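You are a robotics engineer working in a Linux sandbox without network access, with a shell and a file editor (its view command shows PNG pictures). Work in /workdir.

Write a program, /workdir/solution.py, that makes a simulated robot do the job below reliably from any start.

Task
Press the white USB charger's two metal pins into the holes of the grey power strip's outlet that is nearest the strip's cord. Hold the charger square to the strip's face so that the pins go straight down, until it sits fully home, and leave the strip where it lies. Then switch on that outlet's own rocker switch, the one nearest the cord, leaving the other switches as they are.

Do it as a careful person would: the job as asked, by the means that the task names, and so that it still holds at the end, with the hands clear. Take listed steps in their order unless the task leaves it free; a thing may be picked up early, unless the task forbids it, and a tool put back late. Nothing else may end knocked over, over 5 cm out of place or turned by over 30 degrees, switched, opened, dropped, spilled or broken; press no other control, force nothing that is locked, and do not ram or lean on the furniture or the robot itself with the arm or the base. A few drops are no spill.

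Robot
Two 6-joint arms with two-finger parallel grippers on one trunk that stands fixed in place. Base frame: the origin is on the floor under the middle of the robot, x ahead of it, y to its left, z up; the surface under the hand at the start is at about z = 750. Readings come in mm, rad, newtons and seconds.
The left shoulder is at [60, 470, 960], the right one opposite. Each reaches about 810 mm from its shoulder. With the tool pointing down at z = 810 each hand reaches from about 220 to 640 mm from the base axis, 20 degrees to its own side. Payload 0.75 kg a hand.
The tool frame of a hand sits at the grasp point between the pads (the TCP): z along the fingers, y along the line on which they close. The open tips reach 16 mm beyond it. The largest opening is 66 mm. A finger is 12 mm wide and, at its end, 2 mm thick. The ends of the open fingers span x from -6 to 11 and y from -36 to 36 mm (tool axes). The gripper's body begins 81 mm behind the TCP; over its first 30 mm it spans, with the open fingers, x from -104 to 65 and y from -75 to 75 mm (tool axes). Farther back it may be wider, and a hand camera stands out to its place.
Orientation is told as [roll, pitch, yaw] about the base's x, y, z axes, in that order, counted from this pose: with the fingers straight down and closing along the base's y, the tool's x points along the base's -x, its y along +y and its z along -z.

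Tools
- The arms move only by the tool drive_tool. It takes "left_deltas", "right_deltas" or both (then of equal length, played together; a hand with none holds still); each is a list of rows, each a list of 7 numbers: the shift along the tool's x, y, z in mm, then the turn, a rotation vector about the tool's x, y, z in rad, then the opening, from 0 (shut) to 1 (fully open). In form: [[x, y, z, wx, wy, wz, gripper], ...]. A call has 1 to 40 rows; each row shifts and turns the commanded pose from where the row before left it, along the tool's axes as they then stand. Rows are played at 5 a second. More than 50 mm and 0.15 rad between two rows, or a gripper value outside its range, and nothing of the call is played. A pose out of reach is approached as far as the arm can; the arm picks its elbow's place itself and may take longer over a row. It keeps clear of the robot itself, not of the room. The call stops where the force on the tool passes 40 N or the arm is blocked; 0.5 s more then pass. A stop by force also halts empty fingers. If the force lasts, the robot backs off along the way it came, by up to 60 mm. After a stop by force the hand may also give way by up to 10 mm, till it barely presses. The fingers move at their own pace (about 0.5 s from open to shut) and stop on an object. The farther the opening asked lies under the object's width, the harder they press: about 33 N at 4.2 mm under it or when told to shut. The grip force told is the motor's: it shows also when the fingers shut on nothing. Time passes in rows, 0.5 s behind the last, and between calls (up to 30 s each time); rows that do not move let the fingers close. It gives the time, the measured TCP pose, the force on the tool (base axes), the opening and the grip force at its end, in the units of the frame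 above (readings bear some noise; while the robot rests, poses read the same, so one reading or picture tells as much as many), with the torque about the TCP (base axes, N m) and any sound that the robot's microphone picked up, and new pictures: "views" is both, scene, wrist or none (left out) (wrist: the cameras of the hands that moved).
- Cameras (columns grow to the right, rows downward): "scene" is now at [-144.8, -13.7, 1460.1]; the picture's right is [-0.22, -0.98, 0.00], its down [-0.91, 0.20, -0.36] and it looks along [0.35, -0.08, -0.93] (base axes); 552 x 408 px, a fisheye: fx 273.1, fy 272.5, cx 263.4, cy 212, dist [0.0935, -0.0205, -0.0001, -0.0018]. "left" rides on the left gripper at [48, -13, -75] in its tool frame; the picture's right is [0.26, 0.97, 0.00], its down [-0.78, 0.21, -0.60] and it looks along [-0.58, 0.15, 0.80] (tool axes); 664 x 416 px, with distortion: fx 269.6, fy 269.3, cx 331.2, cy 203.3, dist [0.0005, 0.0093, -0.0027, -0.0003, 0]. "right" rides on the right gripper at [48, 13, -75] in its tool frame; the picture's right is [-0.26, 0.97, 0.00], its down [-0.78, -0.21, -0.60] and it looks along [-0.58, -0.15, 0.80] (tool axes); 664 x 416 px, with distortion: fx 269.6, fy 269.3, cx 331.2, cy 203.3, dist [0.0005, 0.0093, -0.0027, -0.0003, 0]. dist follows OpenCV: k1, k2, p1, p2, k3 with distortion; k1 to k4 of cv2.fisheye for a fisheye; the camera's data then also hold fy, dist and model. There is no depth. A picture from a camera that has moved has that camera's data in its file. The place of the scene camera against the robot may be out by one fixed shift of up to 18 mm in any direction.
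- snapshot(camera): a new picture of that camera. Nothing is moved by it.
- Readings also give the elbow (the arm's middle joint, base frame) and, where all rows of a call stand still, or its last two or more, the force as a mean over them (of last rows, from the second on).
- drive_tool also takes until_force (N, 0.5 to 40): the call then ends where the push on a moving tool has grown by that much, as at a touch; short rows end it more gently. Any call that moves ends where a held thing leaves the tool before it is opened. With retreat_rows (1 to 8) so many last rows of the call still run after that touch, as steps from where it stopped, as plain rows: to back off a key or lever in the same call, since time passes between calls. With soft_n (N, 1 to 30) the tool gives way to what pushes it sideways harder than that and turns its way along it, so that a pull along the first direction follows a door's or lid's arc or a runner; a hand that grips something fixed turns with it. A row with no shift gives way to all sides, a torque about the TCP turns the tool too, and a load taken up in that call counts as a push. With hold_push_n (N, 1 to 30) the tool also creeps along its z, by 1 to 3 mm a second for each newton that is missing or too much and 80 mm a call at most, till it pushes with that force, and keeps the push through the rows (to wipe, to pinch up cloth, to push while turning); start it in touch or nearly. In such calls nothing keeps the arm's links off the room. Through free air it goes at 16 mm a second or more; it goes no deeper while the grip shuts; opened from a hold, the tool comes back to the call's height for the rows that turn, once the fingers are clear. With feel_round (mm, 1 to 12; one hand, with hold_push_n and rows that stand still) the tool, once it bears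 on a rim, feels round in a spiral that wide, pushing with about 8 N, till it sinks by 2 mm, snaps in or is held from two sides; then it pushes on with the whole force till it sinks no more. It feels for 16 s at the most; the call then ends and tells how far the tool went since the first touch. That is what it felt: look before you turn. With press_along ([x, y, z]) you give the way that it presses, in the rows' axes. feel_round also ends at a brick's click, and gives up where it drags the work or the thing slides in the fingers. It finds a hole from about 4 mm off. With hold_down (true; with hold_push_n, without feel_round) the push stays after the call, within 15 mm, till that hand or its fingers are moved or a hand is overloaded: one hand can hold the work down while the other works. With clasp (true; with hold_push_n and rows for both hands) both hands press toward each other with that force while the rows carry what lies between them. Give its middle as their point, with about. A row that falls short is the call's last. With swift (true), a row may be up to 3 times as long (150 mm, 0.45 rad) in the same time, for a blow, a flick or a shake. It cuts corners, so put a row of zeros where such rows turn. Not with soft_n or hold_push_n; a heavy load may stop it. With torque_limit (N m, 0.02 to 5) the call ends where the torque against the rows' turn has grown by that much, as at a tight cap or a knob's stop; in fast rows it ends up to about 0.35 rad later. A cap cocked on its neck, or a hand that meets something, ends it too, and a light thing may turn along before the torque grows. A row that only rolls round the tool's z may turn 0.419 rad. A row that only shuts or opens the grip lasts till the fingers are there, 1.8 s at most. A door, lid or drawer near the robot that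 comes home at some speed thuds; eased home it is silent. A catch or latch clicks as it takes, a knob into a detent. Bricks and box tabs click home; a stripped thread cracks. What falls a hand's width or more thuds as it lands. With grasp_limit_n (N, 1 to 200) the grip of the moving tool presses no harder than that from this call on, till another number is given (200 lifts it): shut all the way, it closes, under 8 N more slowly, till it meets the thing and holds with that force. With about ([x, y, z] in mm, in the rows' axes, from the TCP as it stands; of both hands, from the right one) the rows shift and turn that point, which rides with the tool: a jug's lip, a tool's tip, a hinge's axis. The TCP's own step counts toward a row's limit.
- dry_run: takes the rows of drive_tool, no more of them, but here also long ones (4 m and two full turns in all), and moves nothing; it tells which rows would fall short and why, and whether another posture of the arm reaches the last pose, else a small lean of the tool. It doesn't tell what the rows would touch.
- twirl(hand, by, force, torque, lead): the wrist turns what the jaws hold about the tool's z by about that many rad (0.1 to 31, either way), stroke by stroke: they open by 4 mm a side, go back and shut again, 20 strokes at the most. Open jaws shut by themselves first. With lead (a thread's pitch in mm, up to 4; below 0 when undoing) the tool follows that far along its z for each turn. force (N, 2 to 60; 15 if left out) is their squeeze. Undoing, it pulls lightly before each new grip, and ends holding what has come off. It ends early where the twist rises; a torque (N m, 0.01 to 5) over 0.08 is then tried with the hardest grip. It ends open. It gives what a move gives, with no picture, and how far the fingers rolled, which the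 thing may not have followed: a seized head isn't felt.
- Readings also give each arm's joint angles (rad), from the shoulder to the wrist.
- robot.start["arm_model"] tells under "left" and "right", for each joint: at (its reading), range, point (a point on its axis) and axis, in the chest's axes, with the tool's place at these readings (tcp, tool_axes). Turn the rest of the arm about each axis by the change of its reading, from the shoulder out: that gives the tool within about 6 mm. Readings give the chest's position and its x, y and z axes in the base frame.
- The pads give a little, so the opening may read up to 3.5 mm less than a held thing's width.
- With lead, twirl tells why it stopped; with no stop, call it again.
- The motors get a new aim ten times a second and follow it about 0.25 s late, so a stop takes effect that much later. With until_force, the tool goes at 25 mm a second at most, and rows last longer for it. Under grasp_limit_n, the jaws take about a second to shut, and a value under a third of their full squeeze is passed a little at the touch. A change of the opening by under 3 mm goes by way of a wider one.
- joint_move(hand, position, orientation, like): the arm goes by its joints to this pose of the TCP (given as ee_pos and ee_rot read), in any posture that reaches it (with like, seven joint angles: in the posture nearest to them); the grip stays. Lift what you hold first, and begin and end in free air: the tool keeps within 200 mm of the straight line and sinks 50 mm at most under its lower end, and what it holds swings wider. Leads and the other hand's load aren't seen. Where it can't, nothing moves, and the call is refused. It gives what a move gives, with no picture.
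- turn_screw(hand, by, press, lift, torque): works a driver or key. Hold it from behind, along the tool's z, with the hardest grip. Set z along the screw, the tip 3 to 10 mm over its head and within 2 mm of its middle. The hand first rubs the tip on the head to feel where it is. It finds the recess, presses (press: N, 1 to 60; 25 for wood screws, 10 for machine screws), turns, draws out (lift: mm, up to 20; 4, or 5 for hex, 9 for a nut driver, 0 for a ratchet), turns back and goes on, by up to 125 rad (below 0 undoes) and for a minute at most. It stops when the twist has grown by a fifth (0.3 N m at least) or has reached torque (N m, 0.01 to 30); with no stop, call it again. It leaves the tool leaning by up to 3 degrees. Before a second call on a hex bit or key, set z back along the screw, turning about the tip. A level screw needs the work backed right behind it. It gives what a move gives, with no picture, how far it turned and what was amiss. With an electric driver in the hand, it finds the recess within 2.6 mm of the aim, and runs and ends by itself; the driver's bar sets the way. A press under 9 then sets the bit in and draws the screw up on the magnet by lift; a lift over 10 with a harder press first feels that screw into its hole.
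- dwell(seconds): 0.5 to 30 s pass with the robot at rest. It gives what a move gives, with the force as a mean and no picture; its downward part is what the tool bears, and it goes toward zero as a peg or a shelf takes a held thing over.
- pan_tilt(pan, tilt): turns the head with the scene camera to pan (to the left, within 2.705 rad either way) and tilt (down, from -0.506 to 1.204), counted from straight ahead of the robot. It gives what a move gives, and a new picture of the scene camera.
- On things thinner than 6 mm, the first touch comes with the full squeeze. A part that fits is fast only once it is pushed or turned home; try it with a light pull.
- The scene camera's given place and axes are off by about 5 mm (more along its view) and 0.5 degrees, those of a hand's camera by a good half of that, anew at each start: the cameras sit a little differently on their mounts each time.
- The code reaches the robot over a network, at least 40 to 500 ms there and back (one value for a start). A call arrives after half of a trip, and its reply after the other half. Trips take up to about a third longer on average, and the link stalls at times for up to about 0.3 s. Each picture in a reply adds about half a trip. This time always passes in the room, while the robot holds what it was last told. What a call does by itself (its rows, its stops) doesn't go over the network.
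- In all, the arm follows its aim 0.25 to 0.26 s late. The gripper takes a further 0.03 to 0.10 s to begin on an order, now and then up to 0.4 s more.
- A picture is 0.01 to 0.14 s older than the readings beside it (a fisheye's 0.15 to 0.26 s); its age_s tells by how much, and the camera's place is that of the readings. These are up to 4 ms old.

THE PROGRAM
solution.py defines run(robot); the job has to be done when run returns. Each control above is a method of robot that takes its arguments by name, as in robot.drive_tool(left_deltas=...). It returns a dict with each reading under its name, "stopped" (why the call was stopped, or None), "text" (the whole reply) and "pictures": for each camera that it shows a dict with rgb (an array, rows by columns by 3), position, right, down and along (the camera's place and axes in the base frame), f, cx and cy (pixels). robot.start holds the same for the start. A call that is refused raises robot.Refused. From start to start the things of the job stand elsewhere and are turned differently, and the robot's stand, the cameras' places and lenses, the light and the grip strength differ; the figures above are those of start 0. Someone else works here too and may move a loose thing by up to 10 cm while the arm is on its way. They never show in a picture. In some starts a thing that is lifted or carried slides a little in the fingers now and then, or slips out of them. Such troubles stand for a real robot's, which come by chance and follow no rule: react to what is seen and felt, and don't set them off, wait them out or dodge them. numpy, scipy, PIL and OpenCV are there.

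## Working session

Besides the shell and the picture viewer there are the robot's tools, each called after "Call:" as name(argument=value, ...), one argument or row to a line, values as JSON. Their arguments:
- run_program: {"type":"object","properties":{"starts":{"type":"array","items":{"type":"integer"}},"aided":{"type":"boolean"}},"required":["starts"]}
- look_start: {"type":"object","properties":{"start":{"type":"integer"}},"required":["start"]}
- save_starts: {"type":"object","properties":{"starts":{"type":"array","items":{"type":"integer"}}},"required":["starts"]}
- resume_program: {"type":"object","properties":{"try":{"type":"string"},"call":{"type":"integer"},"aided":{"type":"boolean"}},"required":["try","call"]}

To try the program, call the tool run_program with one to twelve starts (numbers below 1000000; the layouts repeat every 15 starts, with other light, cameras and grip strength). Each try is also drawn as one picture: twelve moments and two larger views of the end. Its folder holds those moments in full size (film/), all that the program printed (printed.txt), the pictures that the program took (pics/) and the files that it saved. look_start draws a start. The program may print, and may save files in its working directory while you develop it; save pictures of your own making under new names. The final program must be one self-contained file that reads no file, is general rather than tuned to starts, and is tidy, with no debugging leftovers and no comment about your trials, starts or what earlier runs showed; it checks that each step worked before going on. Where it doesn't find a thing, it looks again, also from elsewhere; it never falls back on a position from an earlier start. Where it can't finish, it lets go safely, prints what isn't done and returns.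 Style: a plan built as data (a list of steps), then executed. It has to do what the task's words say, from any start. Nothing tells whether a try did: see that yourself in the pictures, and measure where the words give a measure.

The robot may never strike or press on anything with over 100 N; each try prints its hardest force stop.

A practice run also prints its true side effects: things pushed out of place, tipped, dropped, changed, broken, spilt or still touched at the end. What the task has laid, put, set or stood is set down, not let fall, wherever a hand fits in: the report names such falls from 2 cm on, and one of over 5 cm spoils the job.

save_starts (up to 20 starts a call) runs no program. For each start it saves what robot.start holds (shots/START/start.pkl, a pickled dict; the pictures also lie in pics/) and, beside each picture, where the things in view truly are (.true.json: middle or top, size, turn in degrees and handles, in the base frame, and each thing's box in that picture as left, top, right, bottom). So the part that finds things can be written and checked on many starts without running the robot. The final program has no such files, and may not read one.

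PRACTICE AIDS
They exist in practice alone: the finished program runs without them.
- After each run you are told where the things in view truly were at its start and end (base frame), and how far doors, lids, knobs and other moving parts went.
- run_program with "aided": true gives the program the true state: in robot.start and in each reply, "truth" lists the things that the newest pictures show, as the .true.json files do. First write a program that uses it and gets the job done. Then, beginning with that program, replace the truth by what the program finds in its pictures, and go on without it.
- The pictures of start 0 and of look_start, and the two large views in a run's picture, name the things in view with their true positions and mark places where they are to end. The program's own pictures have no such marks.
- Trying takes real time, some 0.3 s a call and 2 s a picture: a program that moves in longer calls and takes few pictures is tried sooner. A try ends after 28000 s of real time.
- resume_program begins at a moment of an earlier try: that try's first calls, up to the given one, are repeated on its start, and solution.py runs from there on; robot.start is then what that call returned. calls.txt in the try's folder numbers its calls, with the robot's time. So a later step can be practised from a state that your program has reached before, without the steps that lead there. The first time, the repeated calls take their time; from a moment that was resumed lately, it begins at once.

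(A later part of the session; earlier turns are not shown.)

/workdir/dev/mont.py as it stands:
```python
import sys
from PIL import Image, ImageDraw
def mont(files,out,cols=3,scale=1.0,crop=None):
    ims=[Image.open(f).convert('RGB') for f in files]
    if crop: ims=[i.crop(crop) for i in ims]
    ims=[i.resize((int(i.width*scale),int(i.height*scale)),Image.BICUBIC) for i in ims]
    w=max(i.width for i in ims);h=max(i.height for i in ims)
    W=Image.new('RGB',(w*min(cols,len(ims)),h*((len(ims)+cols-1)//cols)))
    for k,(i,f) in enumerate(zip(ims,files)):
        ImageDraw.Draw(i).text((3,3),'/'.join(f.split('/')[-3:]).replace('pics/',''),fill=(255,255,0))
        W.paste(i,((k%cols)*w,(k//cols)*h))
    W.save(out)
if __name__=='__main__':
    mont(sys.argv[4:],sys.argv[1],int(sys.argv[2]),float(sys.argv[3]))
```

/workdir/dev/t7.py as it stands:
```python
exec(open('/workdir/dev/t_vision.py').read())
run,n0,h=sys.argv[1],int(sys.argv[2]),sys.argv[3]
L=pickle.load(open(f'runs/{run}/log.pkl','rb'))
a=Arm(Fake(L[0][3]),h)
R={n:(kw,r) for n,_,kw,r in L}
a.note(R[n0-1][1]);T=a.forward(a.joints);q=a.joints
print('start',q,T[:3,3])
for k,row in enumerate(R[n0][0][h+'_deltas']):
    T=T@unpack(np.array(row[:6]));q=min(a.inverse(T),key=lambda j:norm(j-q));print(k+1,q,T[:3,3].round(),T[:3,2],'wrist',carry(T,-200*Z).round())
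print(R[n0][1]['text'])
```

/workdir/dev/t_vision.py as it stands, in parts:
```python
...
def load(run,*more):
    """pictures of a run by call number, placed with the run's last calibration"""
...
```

View /workdir/pics/a.png

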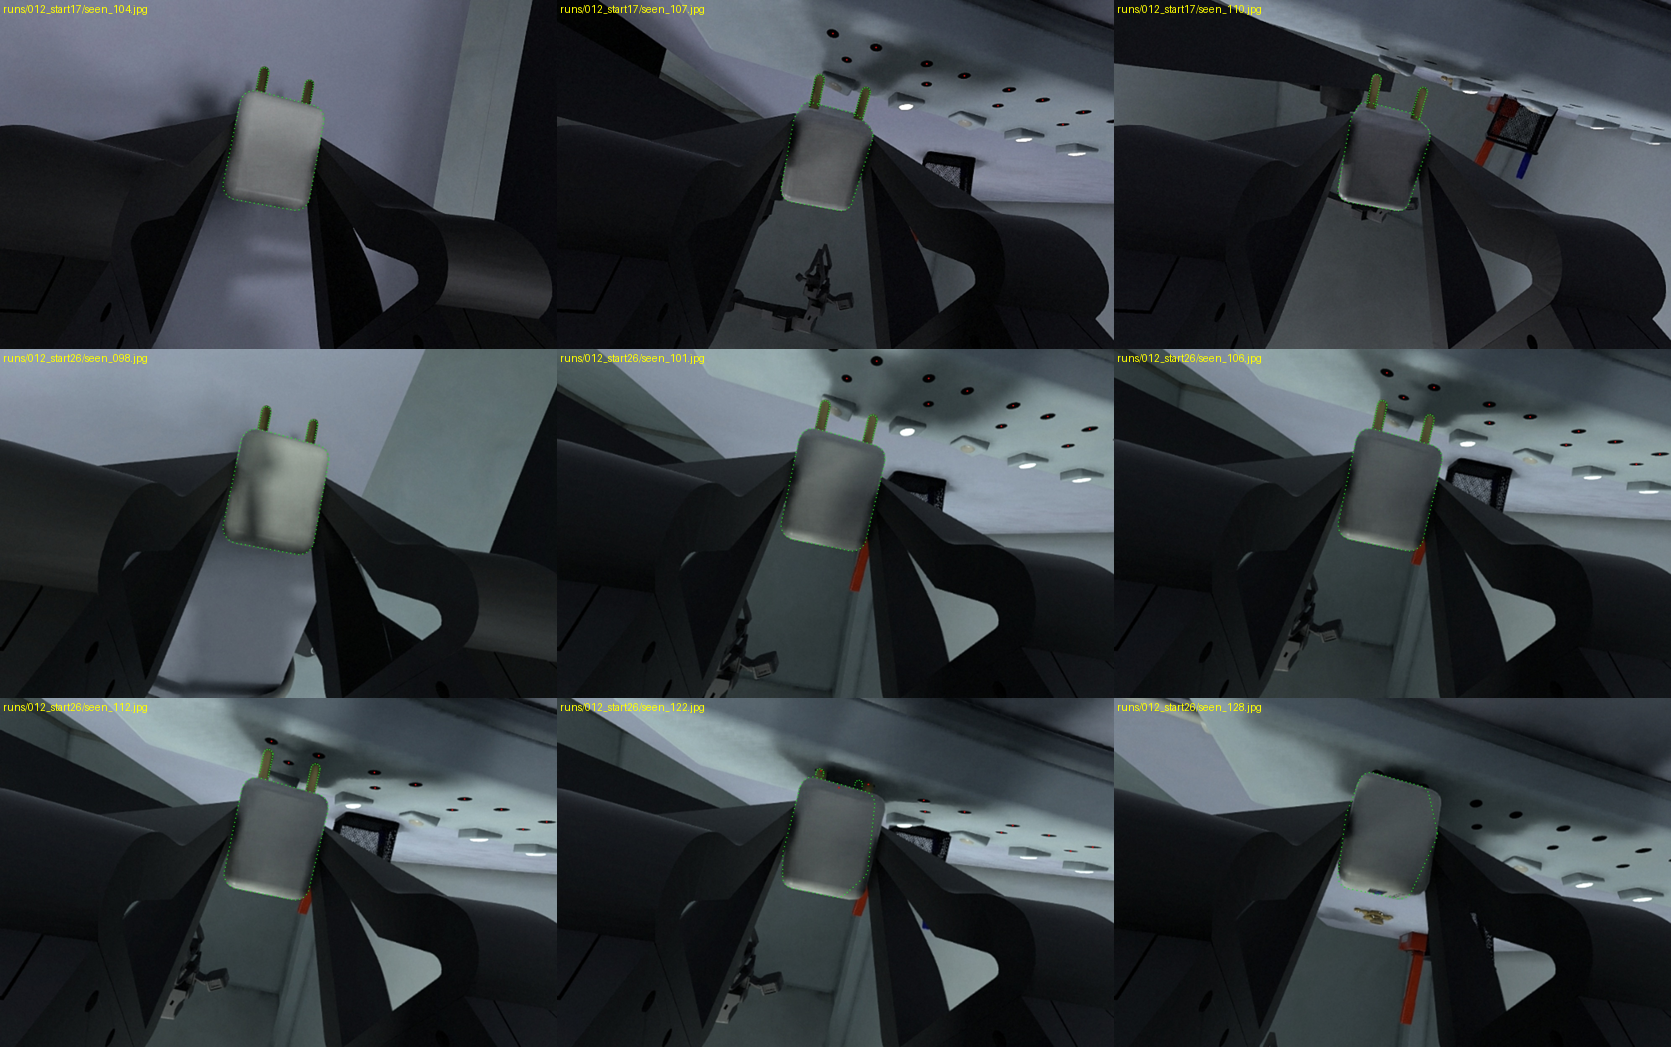

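```bash
cd /workdir
f(){ awk -v a=$2 -v b=$3 '{n=substr($1,2)+0} n>=a&&n<=b' runs/012_start$1/debug.txt | grep -v -E "$4" | sed 's/: the force on the tool.*one//' | cut -c1-150; }; f 17 174 182 'glide'; f 26 129 134 glide; f 29 150 164 'glide|travel'; python3 dev/t7.py 012_start19 122 left | sed -n '1p;4~4p' | head -11| cut -c1-90;python3 - <<'E'
import pickle
L=pickle.load(open('/workdir/runs/012_start19/log.pkl','rb'))
for n,_,kw,r in L:
    if 121<=n<=123: print(n,len(kw['left_deltas']),r['left_joint angles'],r['left_ee_pos'],r['text'].split('head pan')[1][20:300])
E
python3 dev/mont.py pics/a.png 3 0.42 runs/012_start17/film/*1[01]*.png $(ls runs/012_start16/seen_*.jpg | head -4) 2>&1 | tail -1; ls runs/012_start17/film | head -20
```

```text
[174] TROUBLE the pins are not in the outlet
[174] == find the charger
[176]      way left 25 spare -74.57 to [ 0.9   1.07  1.54 -0.64 -1.2  -2.85]
[177] STOPPED stopped in row 33 (left hand) [ 0.84  0.89  1.56 -0.4  -0.84 -2.68] [435.69 -62.09 852.16]
[177] TROUBLE the left arm fell short: stopped in row 33 (left hand)
[177] == find the strip
[181]      way left None spare -74.57 to [ 0.9   1.07  1.54 -0.64 -1.2  -2.85]
[182] STOPPED stopped in row 5 (left hand) [ 0.85  0.9   1.56 -0.51 -0.98 -2.74] [404.79 -73.62 863.65]
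[182] TROUBLE the left arm fell short: stopped in row 5 (left hand)
[182] == find the strip
[131]      way left 25 spare -53.85 to [1.16 1.01 1.52 2.93 0.91 0.08]
[133] STOPPED stopped in row 4 (left hand) [1.12 0.87 1.5  2.93 0.91 0.01] [ 327.17 -148.91  905.76]
[133] TROUBLE the left arm fell short: stopped in row 4 (left hand)
[133] == find the strip
[152]      press 0.00 [-0.8   1.94  3.46] [0.5, -0.9, 5.3] []
[153]      press 0.00 [0.26 0.02 1.26] [-7.4, 14.1, 3.5] []
[154]      press 0.00 [0.38 0.14 1.  ] [5.1, -8.6, 13.2] []
[155]      press 1.50 [0.38 0.04 1.1 ] [-6.9, 14.1, 5.9] []
[156]      press 3.00 [0.38 0.07 1.09] [-3.2, 5.7, 11.6] []
[157]      press 6.00 [0.38 0.13 0.97] [-6.2, 12.4, 14.2] []
[158]      press 9.00 [0.18 0.44 0.8 ] [5.6, -12.4, 26.0] []
[159]      press 12.00 [-0.04  0.66  0.85] [-4.3, 11.6, 22.3] []
[160]      press 15.00 [0.06 0.64 0.76] [3.9, -7.7, 35.7] []
[161] STOPPED stopped in row 2 (left hand) [1.14 0.54 1.54 0.03 1.09 1.31] [248.32  43.9  839.48]
[161] TROUBLE the left arm fell short: stopped in row 2 (left hand)
[161] == find the charger
[161]      way left None spare -3.11 to [ 0.06 -0.39  2.04  0.03  1.52 -0.03]
[164] TROUBLE the strip has been moved
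[164] == find the strip
start [ 1.05  0.75  1.46 -2.3  -0.42 -1.12] [308.2 -82.4 807.4]
3 [ 1.02  0.72  1.48 -2.23 -0.38 -1.14] [327. -80. 822.] [ 0.07 -0.68 -0.73] wrist [312.  
7 [ 0.97  0.71  1.53 -1.89 -0.24 -1.25] [373. -66. 832.] [ 0.22 -0.72 -0.66] wrist [330.  
11 [ 0.91  0.68  1.58 -1.55 -0.11 -1.35] [422. -35. 841.] [ 0.38 -0.68 -0.63] wrist [345. 
15 [ 0.86  0.64  1.63 -1.27  0.02 -1.39] [462.  11. 842.] [ 0.51 -0.56 -0.65] wrist [359. 
19 [ 0.8   0.59  1.67 -0.89  0.15 -1.54] [484.  64. 842.] [ 0.57 -0.42 -0.71] wrist [370. 
23 [ 0.75  0.53  1.72 -0.54  0.28 -1.65] [486. 112. 842.] [ 0.53 -0.3  -0.79] wrist [ 379.
27 [ 0.7   0.46  1.77 -0.2   0.41 -1.76] [470. 148. 843.] [ 0.42 -0.25 -0.87] wrist [ 386.
31 [ 0.64  0.41  1.82  0.15  0.53 -1.88] [441. 166. 843.] [ 0.25 -0.29 -0.92] wrist [ 390.
35 [ 0.59  0.4   1.87  0.5   0.66 -1.99] [407. 169. 839.] [ 0.06 -0.39 -0.92] wrist [ 395.
39 [ 0.53  0.44  1.92  0.85  0.78 -2.11] [378. 161. 828.] [-0.11 -0.55 -0.83] wrist [400. 
121 1 [1.049, 0.75, 0.0, 1.459, -2.304, -0.421, -1.117] [308.2, -82.4, 807.4] 
122 40 [0.867, 0.653, 0.0, 1.613, -1.524, -0.01, -1.166] [454.8, 0.4, 842.5] 
123 4 [0.824, 0.649, 0.0, 1.506, -2.63, -0.284, 0.089] [456.0, 2.5, 851.1] 
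00_0s.png
01_25s.png
02_50s.png
03_81s.png
04_117s.png
05_144s.png
06_206s.png
07_230s.png
08_293s.png
09_367s.png
10_432s.png
11_513s.png
```

```bash
cd /workdir; wc -l src/*.py; ls runs | tail -30; cat dev/build.py; cat dev/ed.py
```

```text
  172 src/a_head.py
  385 src/b_vision.py
   97 src/c_room.py
  339 src/d_arm.py
  122 src/e_plan.py
  406 src/f_job.py
 1521 total
002_start0
003_start2
004_start12
005_start3
006_start3
006_start7
006_start9
007_start14
008_start14
009_start3
010_start3
011_start0
011_start3
011_start7
012_start16
012_start17
012_start19
012_start20
012_start21
012_start23
012_start24
012_start25
012_start26
012_start27
012_start28
012_start29
"""build.py [--final] [--quiet] [--state FILE] [--stop STEP] [--exp FILE]"""
import sys,glob,base64,zlib,pickle,argparse
ap=argparse.ArgumentParser();ap.add_argument('--final',action='store_true');ap.add_argument('--quiet',action='store_true')
ap.add_argument('--state');ap.add_argument('--stop');ap.add_argument('--exp');a=ap.parse_args()
src=''.join(open(f).read() for f in sorted(glob.glob('/workdir/src/?_*.py')))
if a.final:
    src=''.join(l for l in src.splitlines(True) if not l.rstrip().endswith('# DEV'))
else:
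    blob,call='',0
    if a.state:
        raw=open(a.state,'rb').read();st=pickle.loads(raw);call=st['call'];blob=base64.b64encode(zlib.compress(raw)).decode()
        print('resume at call',call,'step',st['step'])
    src+=f"\n\nRESUME_STATE={blob!r}\nRESUME_CALL={call}\nSTOP_AT={a.stop!r}\nVERBOSE={not a.quiet}\n"
    src+=open(a.exp).read() if a.exp else "def experiment(job): pass\n"
    src+=open('/workdir/dev/wrap.py').read()
compile(src,'solution.py','exec')
open('/workdir/solution.py','w').write(src)
def sub(f,a,b):
    s=open(f).read();assert s.count(a)==1,(f,a,s.count(a));open(f,'w').write(s.replace(a,b))
def between(f,a,b,new):
    s=open(f).read();i=s.index(a);j=s.index(b,i) if b else len(s);open(f,'w').write(s[:i]+new+s[j:])
A,B,C,D,P,J=['/workdir/src/'+n for n in ('a_head.py','b_vision.py','c_room.py','d_arm.py','e_plan.py','f_job.py')]
```

```bash
cd /workdir; cat src/a_head.py src/b_vision.py
```

```text
"""Plug the USB charger into the outlet nearest the strip's cord and switch that outlet on.

The arms calibrate themselves on the strip's hole pattern. The charger is then found, laid handy
if need be, taken with a leaning hand, turned pins down and steered into the holes by the hand's
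camera. Lengths are in mm, angles in rad, poses are 4 x 4 matrices in the base frame.

Strip frame: origin on the face, between the two pin holes of the outlet nearest the cord; x away
from the cord, y away from the rockers, z up. Charger frame: origin between the roots of the pins,
z toward its back; it coincides with the strip frame when the charger is home.
"""
from collections import namedtuple
from copy import copy
from itertools import product

import cv2
import numpy as np
from scipy.ndimage import distance_transform_edt, gaussian_filter1d, map_coordinates
from scipy.optimize import least_squares
from scipy.spatial.transform import Rotation

X, Y, Z = np.eye(3)
DEG = np.pi / 180
TABLE_Z = 750.0

STRIP_HEIGHT = 33.0
STRIP_BOX = ((-77, -50.5, -STRIP_HEIGHT), (235, 13.5, 0))
ROCKERS_BOX = ((-10, -43, 0), (182, -31, 5.5))
CORD_BOX = ((-120, -28, -STRIP_HEIGHT), (-77, -9, -8))
OUTLET_PITCH = 43.0
HOLES = np.array([(OUTLET_PITCH * k + x, y, 0) for k in range(5)
                  for x, y in ((-9.5, 0), (9.5, 0), (0, -15))])
LAMPS = np.array([(OUTLET_PITCH * k, -37, 3.5) for k in range(5)])
ROCKER_END = np.array([5.5, -37, 3.0])  # where the rocker is pressed, as it stands once it is on
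ROCKER_TILT = 11 * DEG

BODY_MIDDLE = np.array([0, -6.6, 20.0])
BODY_HALF = np.array([16, 19, 20.0])
BODY_ROUNDING = 5.5
PIN_X, PIN_LENGTH, PIN_RADIUS = 9.5, 13.0, 1.75

FULL_GAP = 66.0
PLATFORM_BOX = ((-400, -700, 0), (176, 700, 835))
WORK_AREA = ((200, -420), (760, 460))


class Trouble(Exception):
    """A step did not give the result that it checks for."""


# ---------------------------------------------------------------- geometry

def pose(rotation=np.eye(3), position=(0, 0, 0)):
    rotation, position = np.asarray(rotation, float), np.asarray(position, float)
    result = np.zeros(np.broadcast_shapes(rotation.shape[:-2], position.shape[:-1]) + (4, 4))
    result[..., :3, :3], result[..., :3, 3], result[..., 3, 3] = rotation, position, 1
    return result


def shift(vector):
    return pose(position=vector)


def turn(vector):
    vector = np.asarray(vector, float)
    matrices = Rotation.from_rotvec(vector.reshape(-1, 3)).as_matrix()
    return pose(matrices.reshape(vector.shape[:-1] + (3, 3)))


def spin(axis, angle):
    cross, angle = np.cross(np.eye(3), axis), np.asarray(angle, float)[..., None, None]
    return pose(np.eye(3) + np.sin(angle) * cross + (1 - np.cos(angle)) * (cross @ cross))


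def inv(frame):
    rotation = np.swapaxes(frame[..., :3, :3], -1, -2)
    return pose(rotation, -(rotation @ frame[..., :3, 3:])[..., 0])


def carry(frame, points):
    """Points of a frame, told in the frame's parent."""
    points = np.asarray(points, float)
    if points.ndim == 1:
        return frame[..., :3, :3] @ points + frame[..., :3, 3]
    return points @ np.swapaxes(frame[..., :3, :3], -1, -2) + frame[..., None, :3, 3]


def pack(frame):
    """A pose as six numbers: shift, then rotation vector."""
    turns = Rotation.from_matrix(frame[..., :3, :3].reshape(-1, 3, 3)).as_rotvec()
    return np.concatenate([frame[..., :3, 3], turns.reshape(frame.shape[:-2] + (3,))], axis=-1)


def unpack(six):
    return shift(six[..., :3]) @ turn(six[..., 3:])


def norm(vectors):
    return np.linalg.norm(vectors, axis=-1)


def unit(vectors):
    return vectors / norm(vectors)[..., None]


def apart(first, second):
    """Distance and angle between two poses."""
    six = pack(inv(first) @ second)
    return norm(six[..., :3]), norm(six[..., 3:])


def facing(z, y):
    """The orientation with this z axis whose y axis lies nearest to the given one."""
    z = unit(np.asarray(z, float))
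    x = unit(np.cross(y, z))
    return pose(np.stack([x, np.cross(z, x), z], axis=-1))


def flat_pose(x, y, z, heading):
    return shift((x, y, z)) @ spin(Z, heading)


def heading_of(frame):
    return np.arctan2(frame[1, 0], frame[0, 0])


def box_corners(box):
    return np.array(list(product(*np.transpose(box))), float)


def box_distance(points, box):
    low, high = np.asarray(box, float)
    beyond = np.maximum(low - points, points - high)
    return norm(np.maximum(beyond, 0)) + np.minimum(beyond.max(axis=-1), 0)


def body_distance(points):
    """Distance from the charger's rounded body, for points in the charger frame."""
    core = BODY_HALF - BODY_ROUNDING
    return box_distance(points, (BODY_MIDDLE - core, BODY_MIDDLE + core)) - BODY_ROUNDING


def charger_parts():
    """Points on the charger's three convex parts: the body and the two pins."""
    k = np.arange(400) + 0.5
    height, around = 1 - k / 200, np.pi * (1 + 5 ** 0.5) * k
    radius = np.sqrt(1 - height ** 2)
    ball = np.column_stack([radius * np.cos(around), radius * np.sin(around), height])
    body = BODY_MIDDLE + np.sign(ball) * (BODY_HALF - BODY_ROUNDING) + BODY_ROUNDING * ball
    pin = np.where(ball[:, 2:] < 0, PIN_RADIUS * (ball + Z) - PIN_LENGTH * Z,
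                   PIN_RADIUS * ball * (1, 1, 0))
    return body, pin - PIN_X * X, pin + PIN_X * X


PARTS = charger_parts()
CHARGER_POINTS = np.vstack(PARTS)
PIN_TIPS = np.array([(-PIN_X, 0, -PIN_LENGTH), (PIN_X, 0, -PIN_LENGTH)])
UPS = (Y, -Y, X, -X, -Z)  # the charger's directions that point up when it lies flat
SEATS = np.array([pose(), spin(Z, np.pi)])  # the two ways in which the pins fit the outlet
PROPPED = np.array([0, 0.5, 0.866])  # the same when it rests on its pins and an edge


def middle_height(up):
    """Height of the body's middle over the ground when the charger's direction `up` is on top."""
    return ((BODY_MIDDLE - CHARGER_POINTS) @ up).max()


def resting(up, middle, heading):
    """Pose of the charger with its direction `up` on top and the body's middle at that place."""
    level = inv(facing(up, Y if abs(up[2]) > 0.5 else Z))
    return shift(middle) @ spin(Z, heading) @ level @ shift(-BODY_MIDDLE)


# ---------------------------------------------------------------- pictures

def camera_place(data):
    axes = np.column_stack([data["right"], data["down"], data["along"]])
    return pose(Rotation.from_matrix(axes).as_matrix(), data["position"])


def disc(size):
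    return cv2.getStructuringElement(cv2.MORPH_ELLIPSE, (size, size))


def sample(image, pixels):
    return map_coordinates(image, [pixels[..., 1], pixels[..., 0]], order=1, mode="nearest")


class Picture:
    """A picture, its camera, and colour maps told against the table's colour.

    `warm` (log red/blue) is raised on the charger and much more on its pins; `pink` (log
    red/green) is lowered on the strip. Neither is changed much by shadows.
    """

    DARK = 42

    def __init__(self, data, place, tone=None):
        self.data, self.place = data, place
        self.rgb = np.asarray(data["rgb"], np.float32)
        self.focal = np.array([data["f"], data.get("fy", data["f"])])
        self.centre = np.array([data["cx"], data["cy"]])
        soft = cv2.GaussianBlur(self.rgb, (0, 0), 0.8) + 4
        self.light = soft.mean(axis=2)
        warm, pink = np.log(soft[..., 0] / soft[..., 2]), np.log(soft[..., 0] / soft[..., 1])
        self.tone = self._table_tone(warm, pink) if tone is None else tone
        self.warm, self.pink = warm - self.tone[0], pink - self.tone[1]

    def _table_tone(self, warm, pink):
        (x0, y0), (x1, y1) = WORK_AREA
        grid = np.array(list(product(range(x0 + 40, x1, 8), range(y0, y1, 8), [TABLE_Z])))
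        pixels = self.see(grid)
        pixels = pixels[self.shows(pixels)]
        pixels = pixels[sample(self.light, pixels) > 1.3 * self.DARK]
        if len(pixels) < 100:
            raise Trouble("too little of the table is in view")
        return np.median(sample(warm, pixels)), np.median(sample(pink, pixels))

    def project(self, points):
        """Pixels of points given in the camera's frame."""
        x, y = np.moveaxis(points[..., :2] / np.maximum(points[..., 2:], 1.0), -1, 0)
        k, r2 = self.data.get("dist", np.zeros(5)), x * x + y * y
        if self.data.get("model") == "fisheye":
            radius = np.sqrt(r2) + 1e-9
            angle = np.arctan(radius)
            scale = angle * np.polyval([*k[3::-1], 1], angle ** 2) / radius
            bent = x * scale, y * scale
        else:
            scale = 1 + r2 * (k[0] + r2 * (k[1] + r2 * k[4]))
            bent = (x * scale + 2 * k[2] * x * y + k[3] * (r2 + 2 * x * x),
                    y * scale + 2 * k[3] * x * y + k[2] * (r2 + 2 * y * y))
        return np.clip(np.stack(bent, axis=-1), -8, 8) * self.focal + self.centre

    def see(self, points):
        """Pixels of points given in the base frame."""
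        return self.project(carry(inv(self.place), points))

    def shows(self, pixels, border=3):
        size = np.array(self.light.shape[::-1])
        return np.all((pixels >= border) & (pixels < size - border), axis=-1)

    def on_level(self, pixels, z):
        """Where the rays through these pixels meet the level z."""
        rays = np.concatenate([(pixels - self.centre) / self.focal, np.ones((len(pixels), 1))], 1)
        for _ in range(8):
            rays[:, :2] += (pixels - self.project(rays)) / self.focal
        rays = rays @ self.place[:3, :3].T
        eye = self.place[:3, 3]
        return eye + rays * (z - eye[2]) / np.minimum(rays[:, 2:], -0.02)

    def cover(self, pixels):
        """Mask of the convex hull of these pixels."""
        mask = np.zeros(self.light.shape, np.uint8)
        cv2.fillConvexPoly(mask, cv2.convexHull(np.round(pixels * 8).astype(np.int32)), 1, shift=3)
        return mask


def blobs(mask):
    """The pixels of each connected part of a mask."""
    count, labels = cv2.connectedComponents(mask.astype(np.uint8))
    rows, columns = np.nonzero(labels)
    pixels, owner = np.column_stack([columns, rows]), labels[rows, columns]
    return [pixels[owner == k] for k in range(1, count)]


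# ---------------------------------------------------------------- finding the strip

Sighting = namedtuple("Sighting", "pose spread holes")


def dark_spots(picture):
    """Centres of the small dark spots that lie on a bright, even ground."""
    ground = cv2.morphologyEx(picture.light, cv2.MORPH_CLOSE, disc(25))
    depth = 1 - picture.light / ground
    _, labels, stats, _ = cv2.connectedComponentsWithStats((depth > 0.3).astype(np.uint8))
    spots = []
    for label, (x, y, width, height, area) in enumerate(stats):
        if not (3 <= area and 0.4 * width * height <= area and max(width, height) < 28
                and picture.shows(np.array([(x, y), (x + width, y + height)])).all()):
            continue
        window = np.s_[y - 3:y + height + 3, x - 3:x + width + 3]
        near = cv2.dilate((labels[window] == label).astype(np.uint8), disc(5))
        around = picture.light[window][cv2.dilate(near, disc(3)) > near]
        level = np.median(around)
        if level < 0.6 * picture.DARK or np.percentile(around, 5) < 0.68 * level:
            continue
        moments = cv2.moments(np.maximum(0.88 - picture.light[window] / level, 0) * near)
        if moments["m00"] > 1:
            spots.append((x - 3 + moments["m10"] / moments["m00"],
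                          y - 3 + moments["m01"] / moments["m00"]))
    return np.reshape(spots, (-1, 2))


def strip_guesses(points):
    """Level poses of the strip that lay most holes on these points, the best first."""
    flat, model = points[:, 0] + 1j * points[:, 1], HOLES[:, 0] + 1j * HOLES[:, 1]
    steps = (flat[None] - flat[:, None]) / OUTLET_PITCH
    first, second = np.nonzero(abs(np.log(abs(steps) + 1e-9)) < 0.25)
    scale = np.repeat(steps[first, second], 12)
    origin = np.repeat(flat[first], 12) - scale * np.tile(model[:12], len(first))
    laid = origin[:, None] + scale[:, None] * model
    misses = np.minimum(abs(laid[..., None] - flat).min(axis=2), 7).sum(axis=1)
    guesses = []
    for k in np.argsort(misses):
        if all(abs(laid[k] - other).max() > 15 for other, _ in guesses):
            guesses.append((laid[k], flat_pose(origin[k].real, origin[k].imag, points[0, 2],
                                               np.angle(scale[k]))))
        if len(guesses) == 8:
            break
    return guesses


def fit_strip(picture, spots, guess, laid, slack=(99, 99, 99, 0.3, 0.3, 0.3), fewest=6):
    """Fits the hole pattern to the spots, beginning with the holes laid at the given pixels."""
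    start = inv(picture.place) @ guess
    six = np.zeros(6)
    for reach in (8, 4, 2, 1, 0.5):
        gaps = norm(laid[:, None] - spots)
        nearest = gaps.argmin(axis=1)
        used = (gaps.min(axis=1) < reach) & (gaps.argmin(axis=0)[nearest] == np.arange(len(laid)))
        if used.sum() < fewest or np.ptp(HOLES[used, 1]) == 0:
            return None

        def misses(six):
            seen = picture.project(carry(start @ unpack(six), HOLES[used]))
            return np.concatenate([(seen - spots[nearest[used]]).ravel(), 0.1 * six / slack])

        fit = least_squares(misses, six, loss="soft_l1", f_scale=reach / 3, x_scale="jac")
        six = fit.x
        laid = picture.project(carry(start @ unpack(six), HOLES))
    spread = np.linalg.inv(fit.jac.T @ fit.jac) * 0.1 ** 2
    return Sighting(start @ unpack(six), spread, used)


def sight_strip(picture, level, expected=None):
    """The strip's pose in the camera's frame, from its holes, or None."""
    spots = dark_spots(picture)
    points = picture.on_level(spots, level)
    near = norm(points - picture.place[:3, 3]) < 600
    spots, points = spots[near], points[near]
    if len(spots) < 6:
        return None
    best, best_score = None, 5.5
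    for laid, guess in strip_guesses(points):
        laid = np.column_stack([laid.real, laid.imag, np.full(len(laid), level)])
        sighting = fit_strip(picture, spots, guess, picture.see(laid))
        if sighting is None or (picture.place @ sighting.pose)[2, 2] < np.cos(14 * DEG):
            continue
        pixels = picture.project(carry(sighting.pose, HOLES))
        blank = (~sighting.holes & picture.shows(pixels, 10) & (sample(picture.warm, pixels) < 0.05)
                 & (sample(picture.light, pixels) > 1.5 * picture.DARK))
        score = sighting.holes.sum() - blank.sum()
        if expected is not None and apart(expected, picture.place @ sighting.pose)[0] < 15:
            score += 1.5
        if score > best_score:
            best, best_score = sighting, score
    return best


def track_strip(picture, expected):
    """The same for a strip that lies within some millimetres of the expected pose."""
    spots = dark_spots(picture)
    if len(spots) < 4:
        return None
    guesses = shift(list(product(range(-7, 8), range(-7, 8), [0]))) @ expected
    laid = picture.see(carry(guesses, HOLES))
    best = np.minimum(norm(laid[:, :, None] - spots).min(axis=2), 4).sum(axis=1).argmin()
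    return fit_strip(picture, spots, guesses[best], laid[best], (4, 4, 1.5, 0.01, 0.01, 0.02), 4)


def lamps_lit(picture, strip):
    """For each rocker's lamp True or False, or None where it is not in view."""
    states = []
    for lamp in LAMPS:
        ring = lamp + 4.5 * spin(Z, np.arange(12) * 30 * DEG)[:, :3, 0]
        pixels = picture.see(carry(strip, ring))
        if not picture.shows(pixels).all() or sample(picture.light, pixels).min() < picture.DARK:
            states.append(None)
        else:
            states.append(bool(picture.light[picture.cover(pixels) > 0].max() > 210))
    return states


# ---------------------------------------------------------------- finding the charger

Match = namedtuple("Match", "pose body pins")
COARSE, FINE = (10, 7, 5, 3, 2, 2, 2), (3, 2, 2, 2)  # pixels within which edges are sought, in turn


def outline(picture, charger, with_pins):
    """Visible points of the charger's outline, their outward normals, and which are on pins."""
    eye = inv(charger)[:3, 3]
    found = []
    for index, part in enumerate(PARTS if with_pins else PARTS[:1]):
        pixels = picture.project(carry(charger, part))
        hull = cv2.convexHull(pixels.astype(np.float32), returnPoints=False)[:, 0]
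        hull = np.append(hull, hull[0])
        sides = np.diff(pixels[hull], axis=0)
        walked = np.concatenate([[0], np.cumsum(norm(sides))])
        steps = np.arange(0, walked[-1], 1.5 if index else 2.5)
        points = np.column_stack([np.interp(steps, walked, axis) for axis in part[hull].T])
        normals = unit(sides[np.searchsorted(walked, steps, "right") - 1][:, ::-1] * (1, -1))
        if index:
            rays = points[:, None] + unit(eye - points)[:, None] * np.arange(0, 50, 2.0)[:, None]
            clear = body_distance(rays).min(axis=1) > 0.8
            points, normals = points[clear], normals[clear]
        found.append((points, normals, np.full(len(points), index > 0)))
    return [np.concatenate(column) for column in zip(*found)]


def find_edges(picture, pixels, normals, on_pin, reach, held):
    """Offsets along the normals to the charger's edge, which were found, and which could be."""
    offsets = np.arange(-reach - 2.5, reach + 2.6, 0.25)
    lines = pixels[:, None] + normals[:, None] * offsets[:, None]
    lines = lines + np.multiply.outer((-1.2, 0, 1.2), normals[:, None, ::-1] * (1, -1))
    warm, light = (sample(image, lines).mean(axis=0) for image in (picture.warm, picture.light))
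    lit = np.clip(light / picture.DARK * 2.5 - 1.7, 0, 1)
    inside = np.where(on_pin[:, None], np.clip((warm - 0.17) / 0.3, 0, 1),
                      np.clip(warm / 0.09, 0, 1) * lit)
    drop = -4 * gaussian_filter1d(inside, 3.5, axis=1, order=1)
    drop[:, abs(offsets) > reach] = 0
    best = drop.argmax(axis=1)
    found = drop.max(axis=1) > 0.08
    if reach in FINE:
        colour = np.stack([sample(picture.rgb[..., c], lines).mean(axis=0) for c in range(3)], -1)
        slope = 4 * gaussian_filter1d(colour, 2.5, axis=1, order=1)
        strength = norm(slope) + 3 * abs(slope[..., 0] - slope[..., 2])
        strength[:, abs(offsets) > reach] = 0
        peak = strength.argmax(axis=1)
        sharp = ~on_pin & (strength.max(axis=1) > 7) & (abs(offsets[peak]) < reach)
        best, found = np.where(sharp, peak, best), found | sharp
    open_view = picture.shows(pixels, 4) & (on_pin | (warm.max(axis=1) < 0.35))
    open_view &= (light.min(axis=1) > 0.85 * picture.DARK) | (held & ~on_pin)
    open_view |= on_pin & picture.shows(pixels, 4) & (light[:, -1] > picture.DARK)
    return offsets[best], found & open_view, open_view


def fit_charger(picture, guess, slack, held=False, with_pins=True, reaches=COARSE):
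    """Draws the charger's outline onto the picture's edges; poses are in the camera's frame.

    `slack` tells how far the guess may be off along and about the charger's axes. The match tells
    which share of the body's outline, and how many points of the pins', lie on an edge.
    """
    middle = shift(BODY_MIDDLE)
    charger, firmness = guess, np.diag(1 / np.asarray(slack, float) ** 2)
    for reach in reaches:
        if carry(charger, BODY_MIDDLE)[2] < 45 or not picture.shows(
                picture.project(carry(charger, BODY_MIDDLE))):
            return Match(guess, 0, 0)
        points, normals, on_pin = outline(picture, charger, with_pins)
        pixels = picture.project(carry(charger, points))
        offsets, found, open_view = find_edges(picture, pixels, normals, on_pin, reach, held)
        edges = pixels + normals * offsets[:, None]
        for _ in range(4):
            seen = carry(charger, points)
            misses = np.sum((edges - picture.project(seen)) * normals, axis=1)
            pull = np.column_stack([normals, -np.sum(normals * seen[:, :2], axis=1) / seen[:, 2]])
            pull = pull * picture.focal[0] / seen[:, 2:] @ charger[:3, :3]
            slopes = np.hstack([pull, np.cross(points - BODY_MIDDLE, pull)])
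            weights = found * (1 + on_pin) / (1 + (misses / (0.3 * reach)) ** 2) / reach
            strayed = pack(inv(guess @ middle) @ charger @ middle)
            step = np.linalg.solve(slopes.T * weights @ slopes + firmness,
                                   slopes.T @ (weights * misses) - firmness @ strayed)
            charger = charger @ middle @ unpack(step) @ inv(middle)
    hit = found & (abs(misses) < 1.1)
    body = hit[~on_pin].sum() / max(open_view[~on_pin].sum(), 0.6 * (~on_pin).sum())
    return Match(charger, body, hit[on_pin].sum() / max(open_view[on_pin].sum(), 8))


def merit(match):
    return match.body + 0.5 * match.pins


def slid_poses(picture, guess, axis, with_pins):
    """The likeliest poses to which the charger may have slid, across this axis and round it."""
    maps = np.log(picture.light + 15), picture.warm * (picture.light > picture.DARK)
    slopes = np.array([np.gradient(cv2.GaussianBlur(image, (0, 0), 1.5))[::-1] for image in maps])
    steps = np.array(list(product(np.arange(-12, 12.1, 1.5), repeat=2)))
    steps = steps @ (guess @ facing(axis, np.roll(axis, 1) + 0.1))[:3, :2].T
    found = []
    for angle in np.arange(-32, 33, 4) * DEG:
        turned = guess @ shift(BODY_MIDDLE) @ spin(axis, angle) @ shift(-BODY_MIDDLE)
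        points, normals, on_pin = outline(picture, turned, with_pins)
        poses = shift(steps) @ turned
        pixels = np.round(picture.project(carry(poses, points))).astype(int)
        x, y = np.moveaxis(np.clip(pixels, 0, np.array(picture.light.shape[::-1]) - 1), -1, 0)
        light, warm = np.einsum("mdsp,pd->msp", slopes[..., y, x], normals) / 0.03
        scores = np.where(on_pin, np.clip(-warm / 3, 0, 1), np.minimum(np.hypot(light, warm), 1))
        found.append((scores.mean(axis=1).max(), poses[scores.mean(axis=1).argmax()]))
    return [charger for _, charger in sorted(found, key=lambda item: -item[0])[:4]]


def refit_charger(picture, guess, axis, slack, held=False, with_pins=True):
    """Fits the charger where it was, or else where it may have slid to."""
    match = fit_charger(picture, guess, slack, held, with_pins, FINE)
    if match.body > 0.85 and (match.pins > 0.6 or not with_pins):
        return match
    return max(match, *(fit_charger(picture, slid, slack, held, with_pins, FINE)
                        for slid in slid_poses(picture, guess, axis, with_pins)), key=merit)


def colour_score(picture, charger):
    """How well the colours inside the charger's outline bear out this pose (camera's frame)."""
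    body, *pins = (picture.project(carry(charger, part[::5])) for part in PARTS)
    body = picture.cover(body) > 0
    pins = (picture.cover(pins[0]) | picture.cover(pins[1])) > 0
    if inv(charger)[2, 3] > 0:
        pins &= ~body
    score = 0.0
    for mask, level, weight in ((body & ~pins, 0.05, 1), (pins, 0.25, 5)):
        warm = picture.warm[mask][picture.light[mask] > picture.DARK]
        score += weight * np.clip(warm / level - 1, -1, 1).sum()
    return score


def resting_slack(up, tilt, height):
    upright = abs(up) > 0.7
    return np.concatenate([np.where(upright, height, 20), np.where(upright, 0.5, tilt)])


def sight_plugged(picture, strip):
    """Best match for the charger standing in the outlet, at any depth and either way round."""
    return max((fit_charger(picture, strip @ seat @ shift(height * Z), (0.5, 0.5, 5, 0.02, 0.02, 0.01),
                            with_pins=False, reaches=FINE)
                for seat, height in product(SEATS, np.arange(0, PIN_LENGTH, 2))), key=merit)


def sight_charger(picture, near, supports):
    """Pose of the charger that lies on one of the supporting levels near that place, or None."""
    mask = (picture.warm > 0.06) & (picture.light > picture.DARK)
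    found = []
    for blob in blobs(cv2.morphologyEx(mask.astype(np.uint8), cv2.MORPH_OPEN, disc(9))):
        pixel = blob.mean(axis=0)[None]
        middle = picture.on_level(pixel, supports[0] + 19)[0]
        area = len(blob) * (carry(inv(picture.place), middle)[2] / picture.focal[0]) ** 2
        if 700 < area < 5000 and norm(middle[:2] - near[:2]) < 130:
            found.append((norm(middle[:2] - near[:2]), pixel))
    for _, pixel in sorted(found, key=lambda item: item[0])[:3]:
        tried = []
        for level, up in product(supports, (*UPS, PROPPED)):
            middle = picture.on_level(pixel, level + middle_height(up))[0]
            guesses = inv(picture.place) @ resting(up, middle, np.arange(0, 360, 12) * DEG)
            scores = [colour_score(picture, guess) for guess in guesses]
            tried += [(fit_charger(picture, guesses[k], resting_slack(up, 0.02, 1.0)), up)
                      for k in np.argsort(scores)[-3:]]
        tried = sorted(tried, key=lambda item: -merit(item[0]))[:5]
        matches = [refit_charger(picture, match.pose, up, resting_slack(up, 0.02, 1.0))
                   for match, up in tried]
        if max(map(merit, matches)) < 1.0:
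            matches += [fit_charger(picture, match.pose, (20, 20, 20, 0.5, 0.5, 0.5))
                        for match in matches]
        best = max(matches, key=merit)
        dbg("   sighted", np.array([(m.body, m.pins) for m in matches]).ravel(), show=(picture, best.pose), quiet=True)  # DEV
        if best.body > 0.6 and best.pins > 0.4:
            return picture.place @ best.pose
    return None
```

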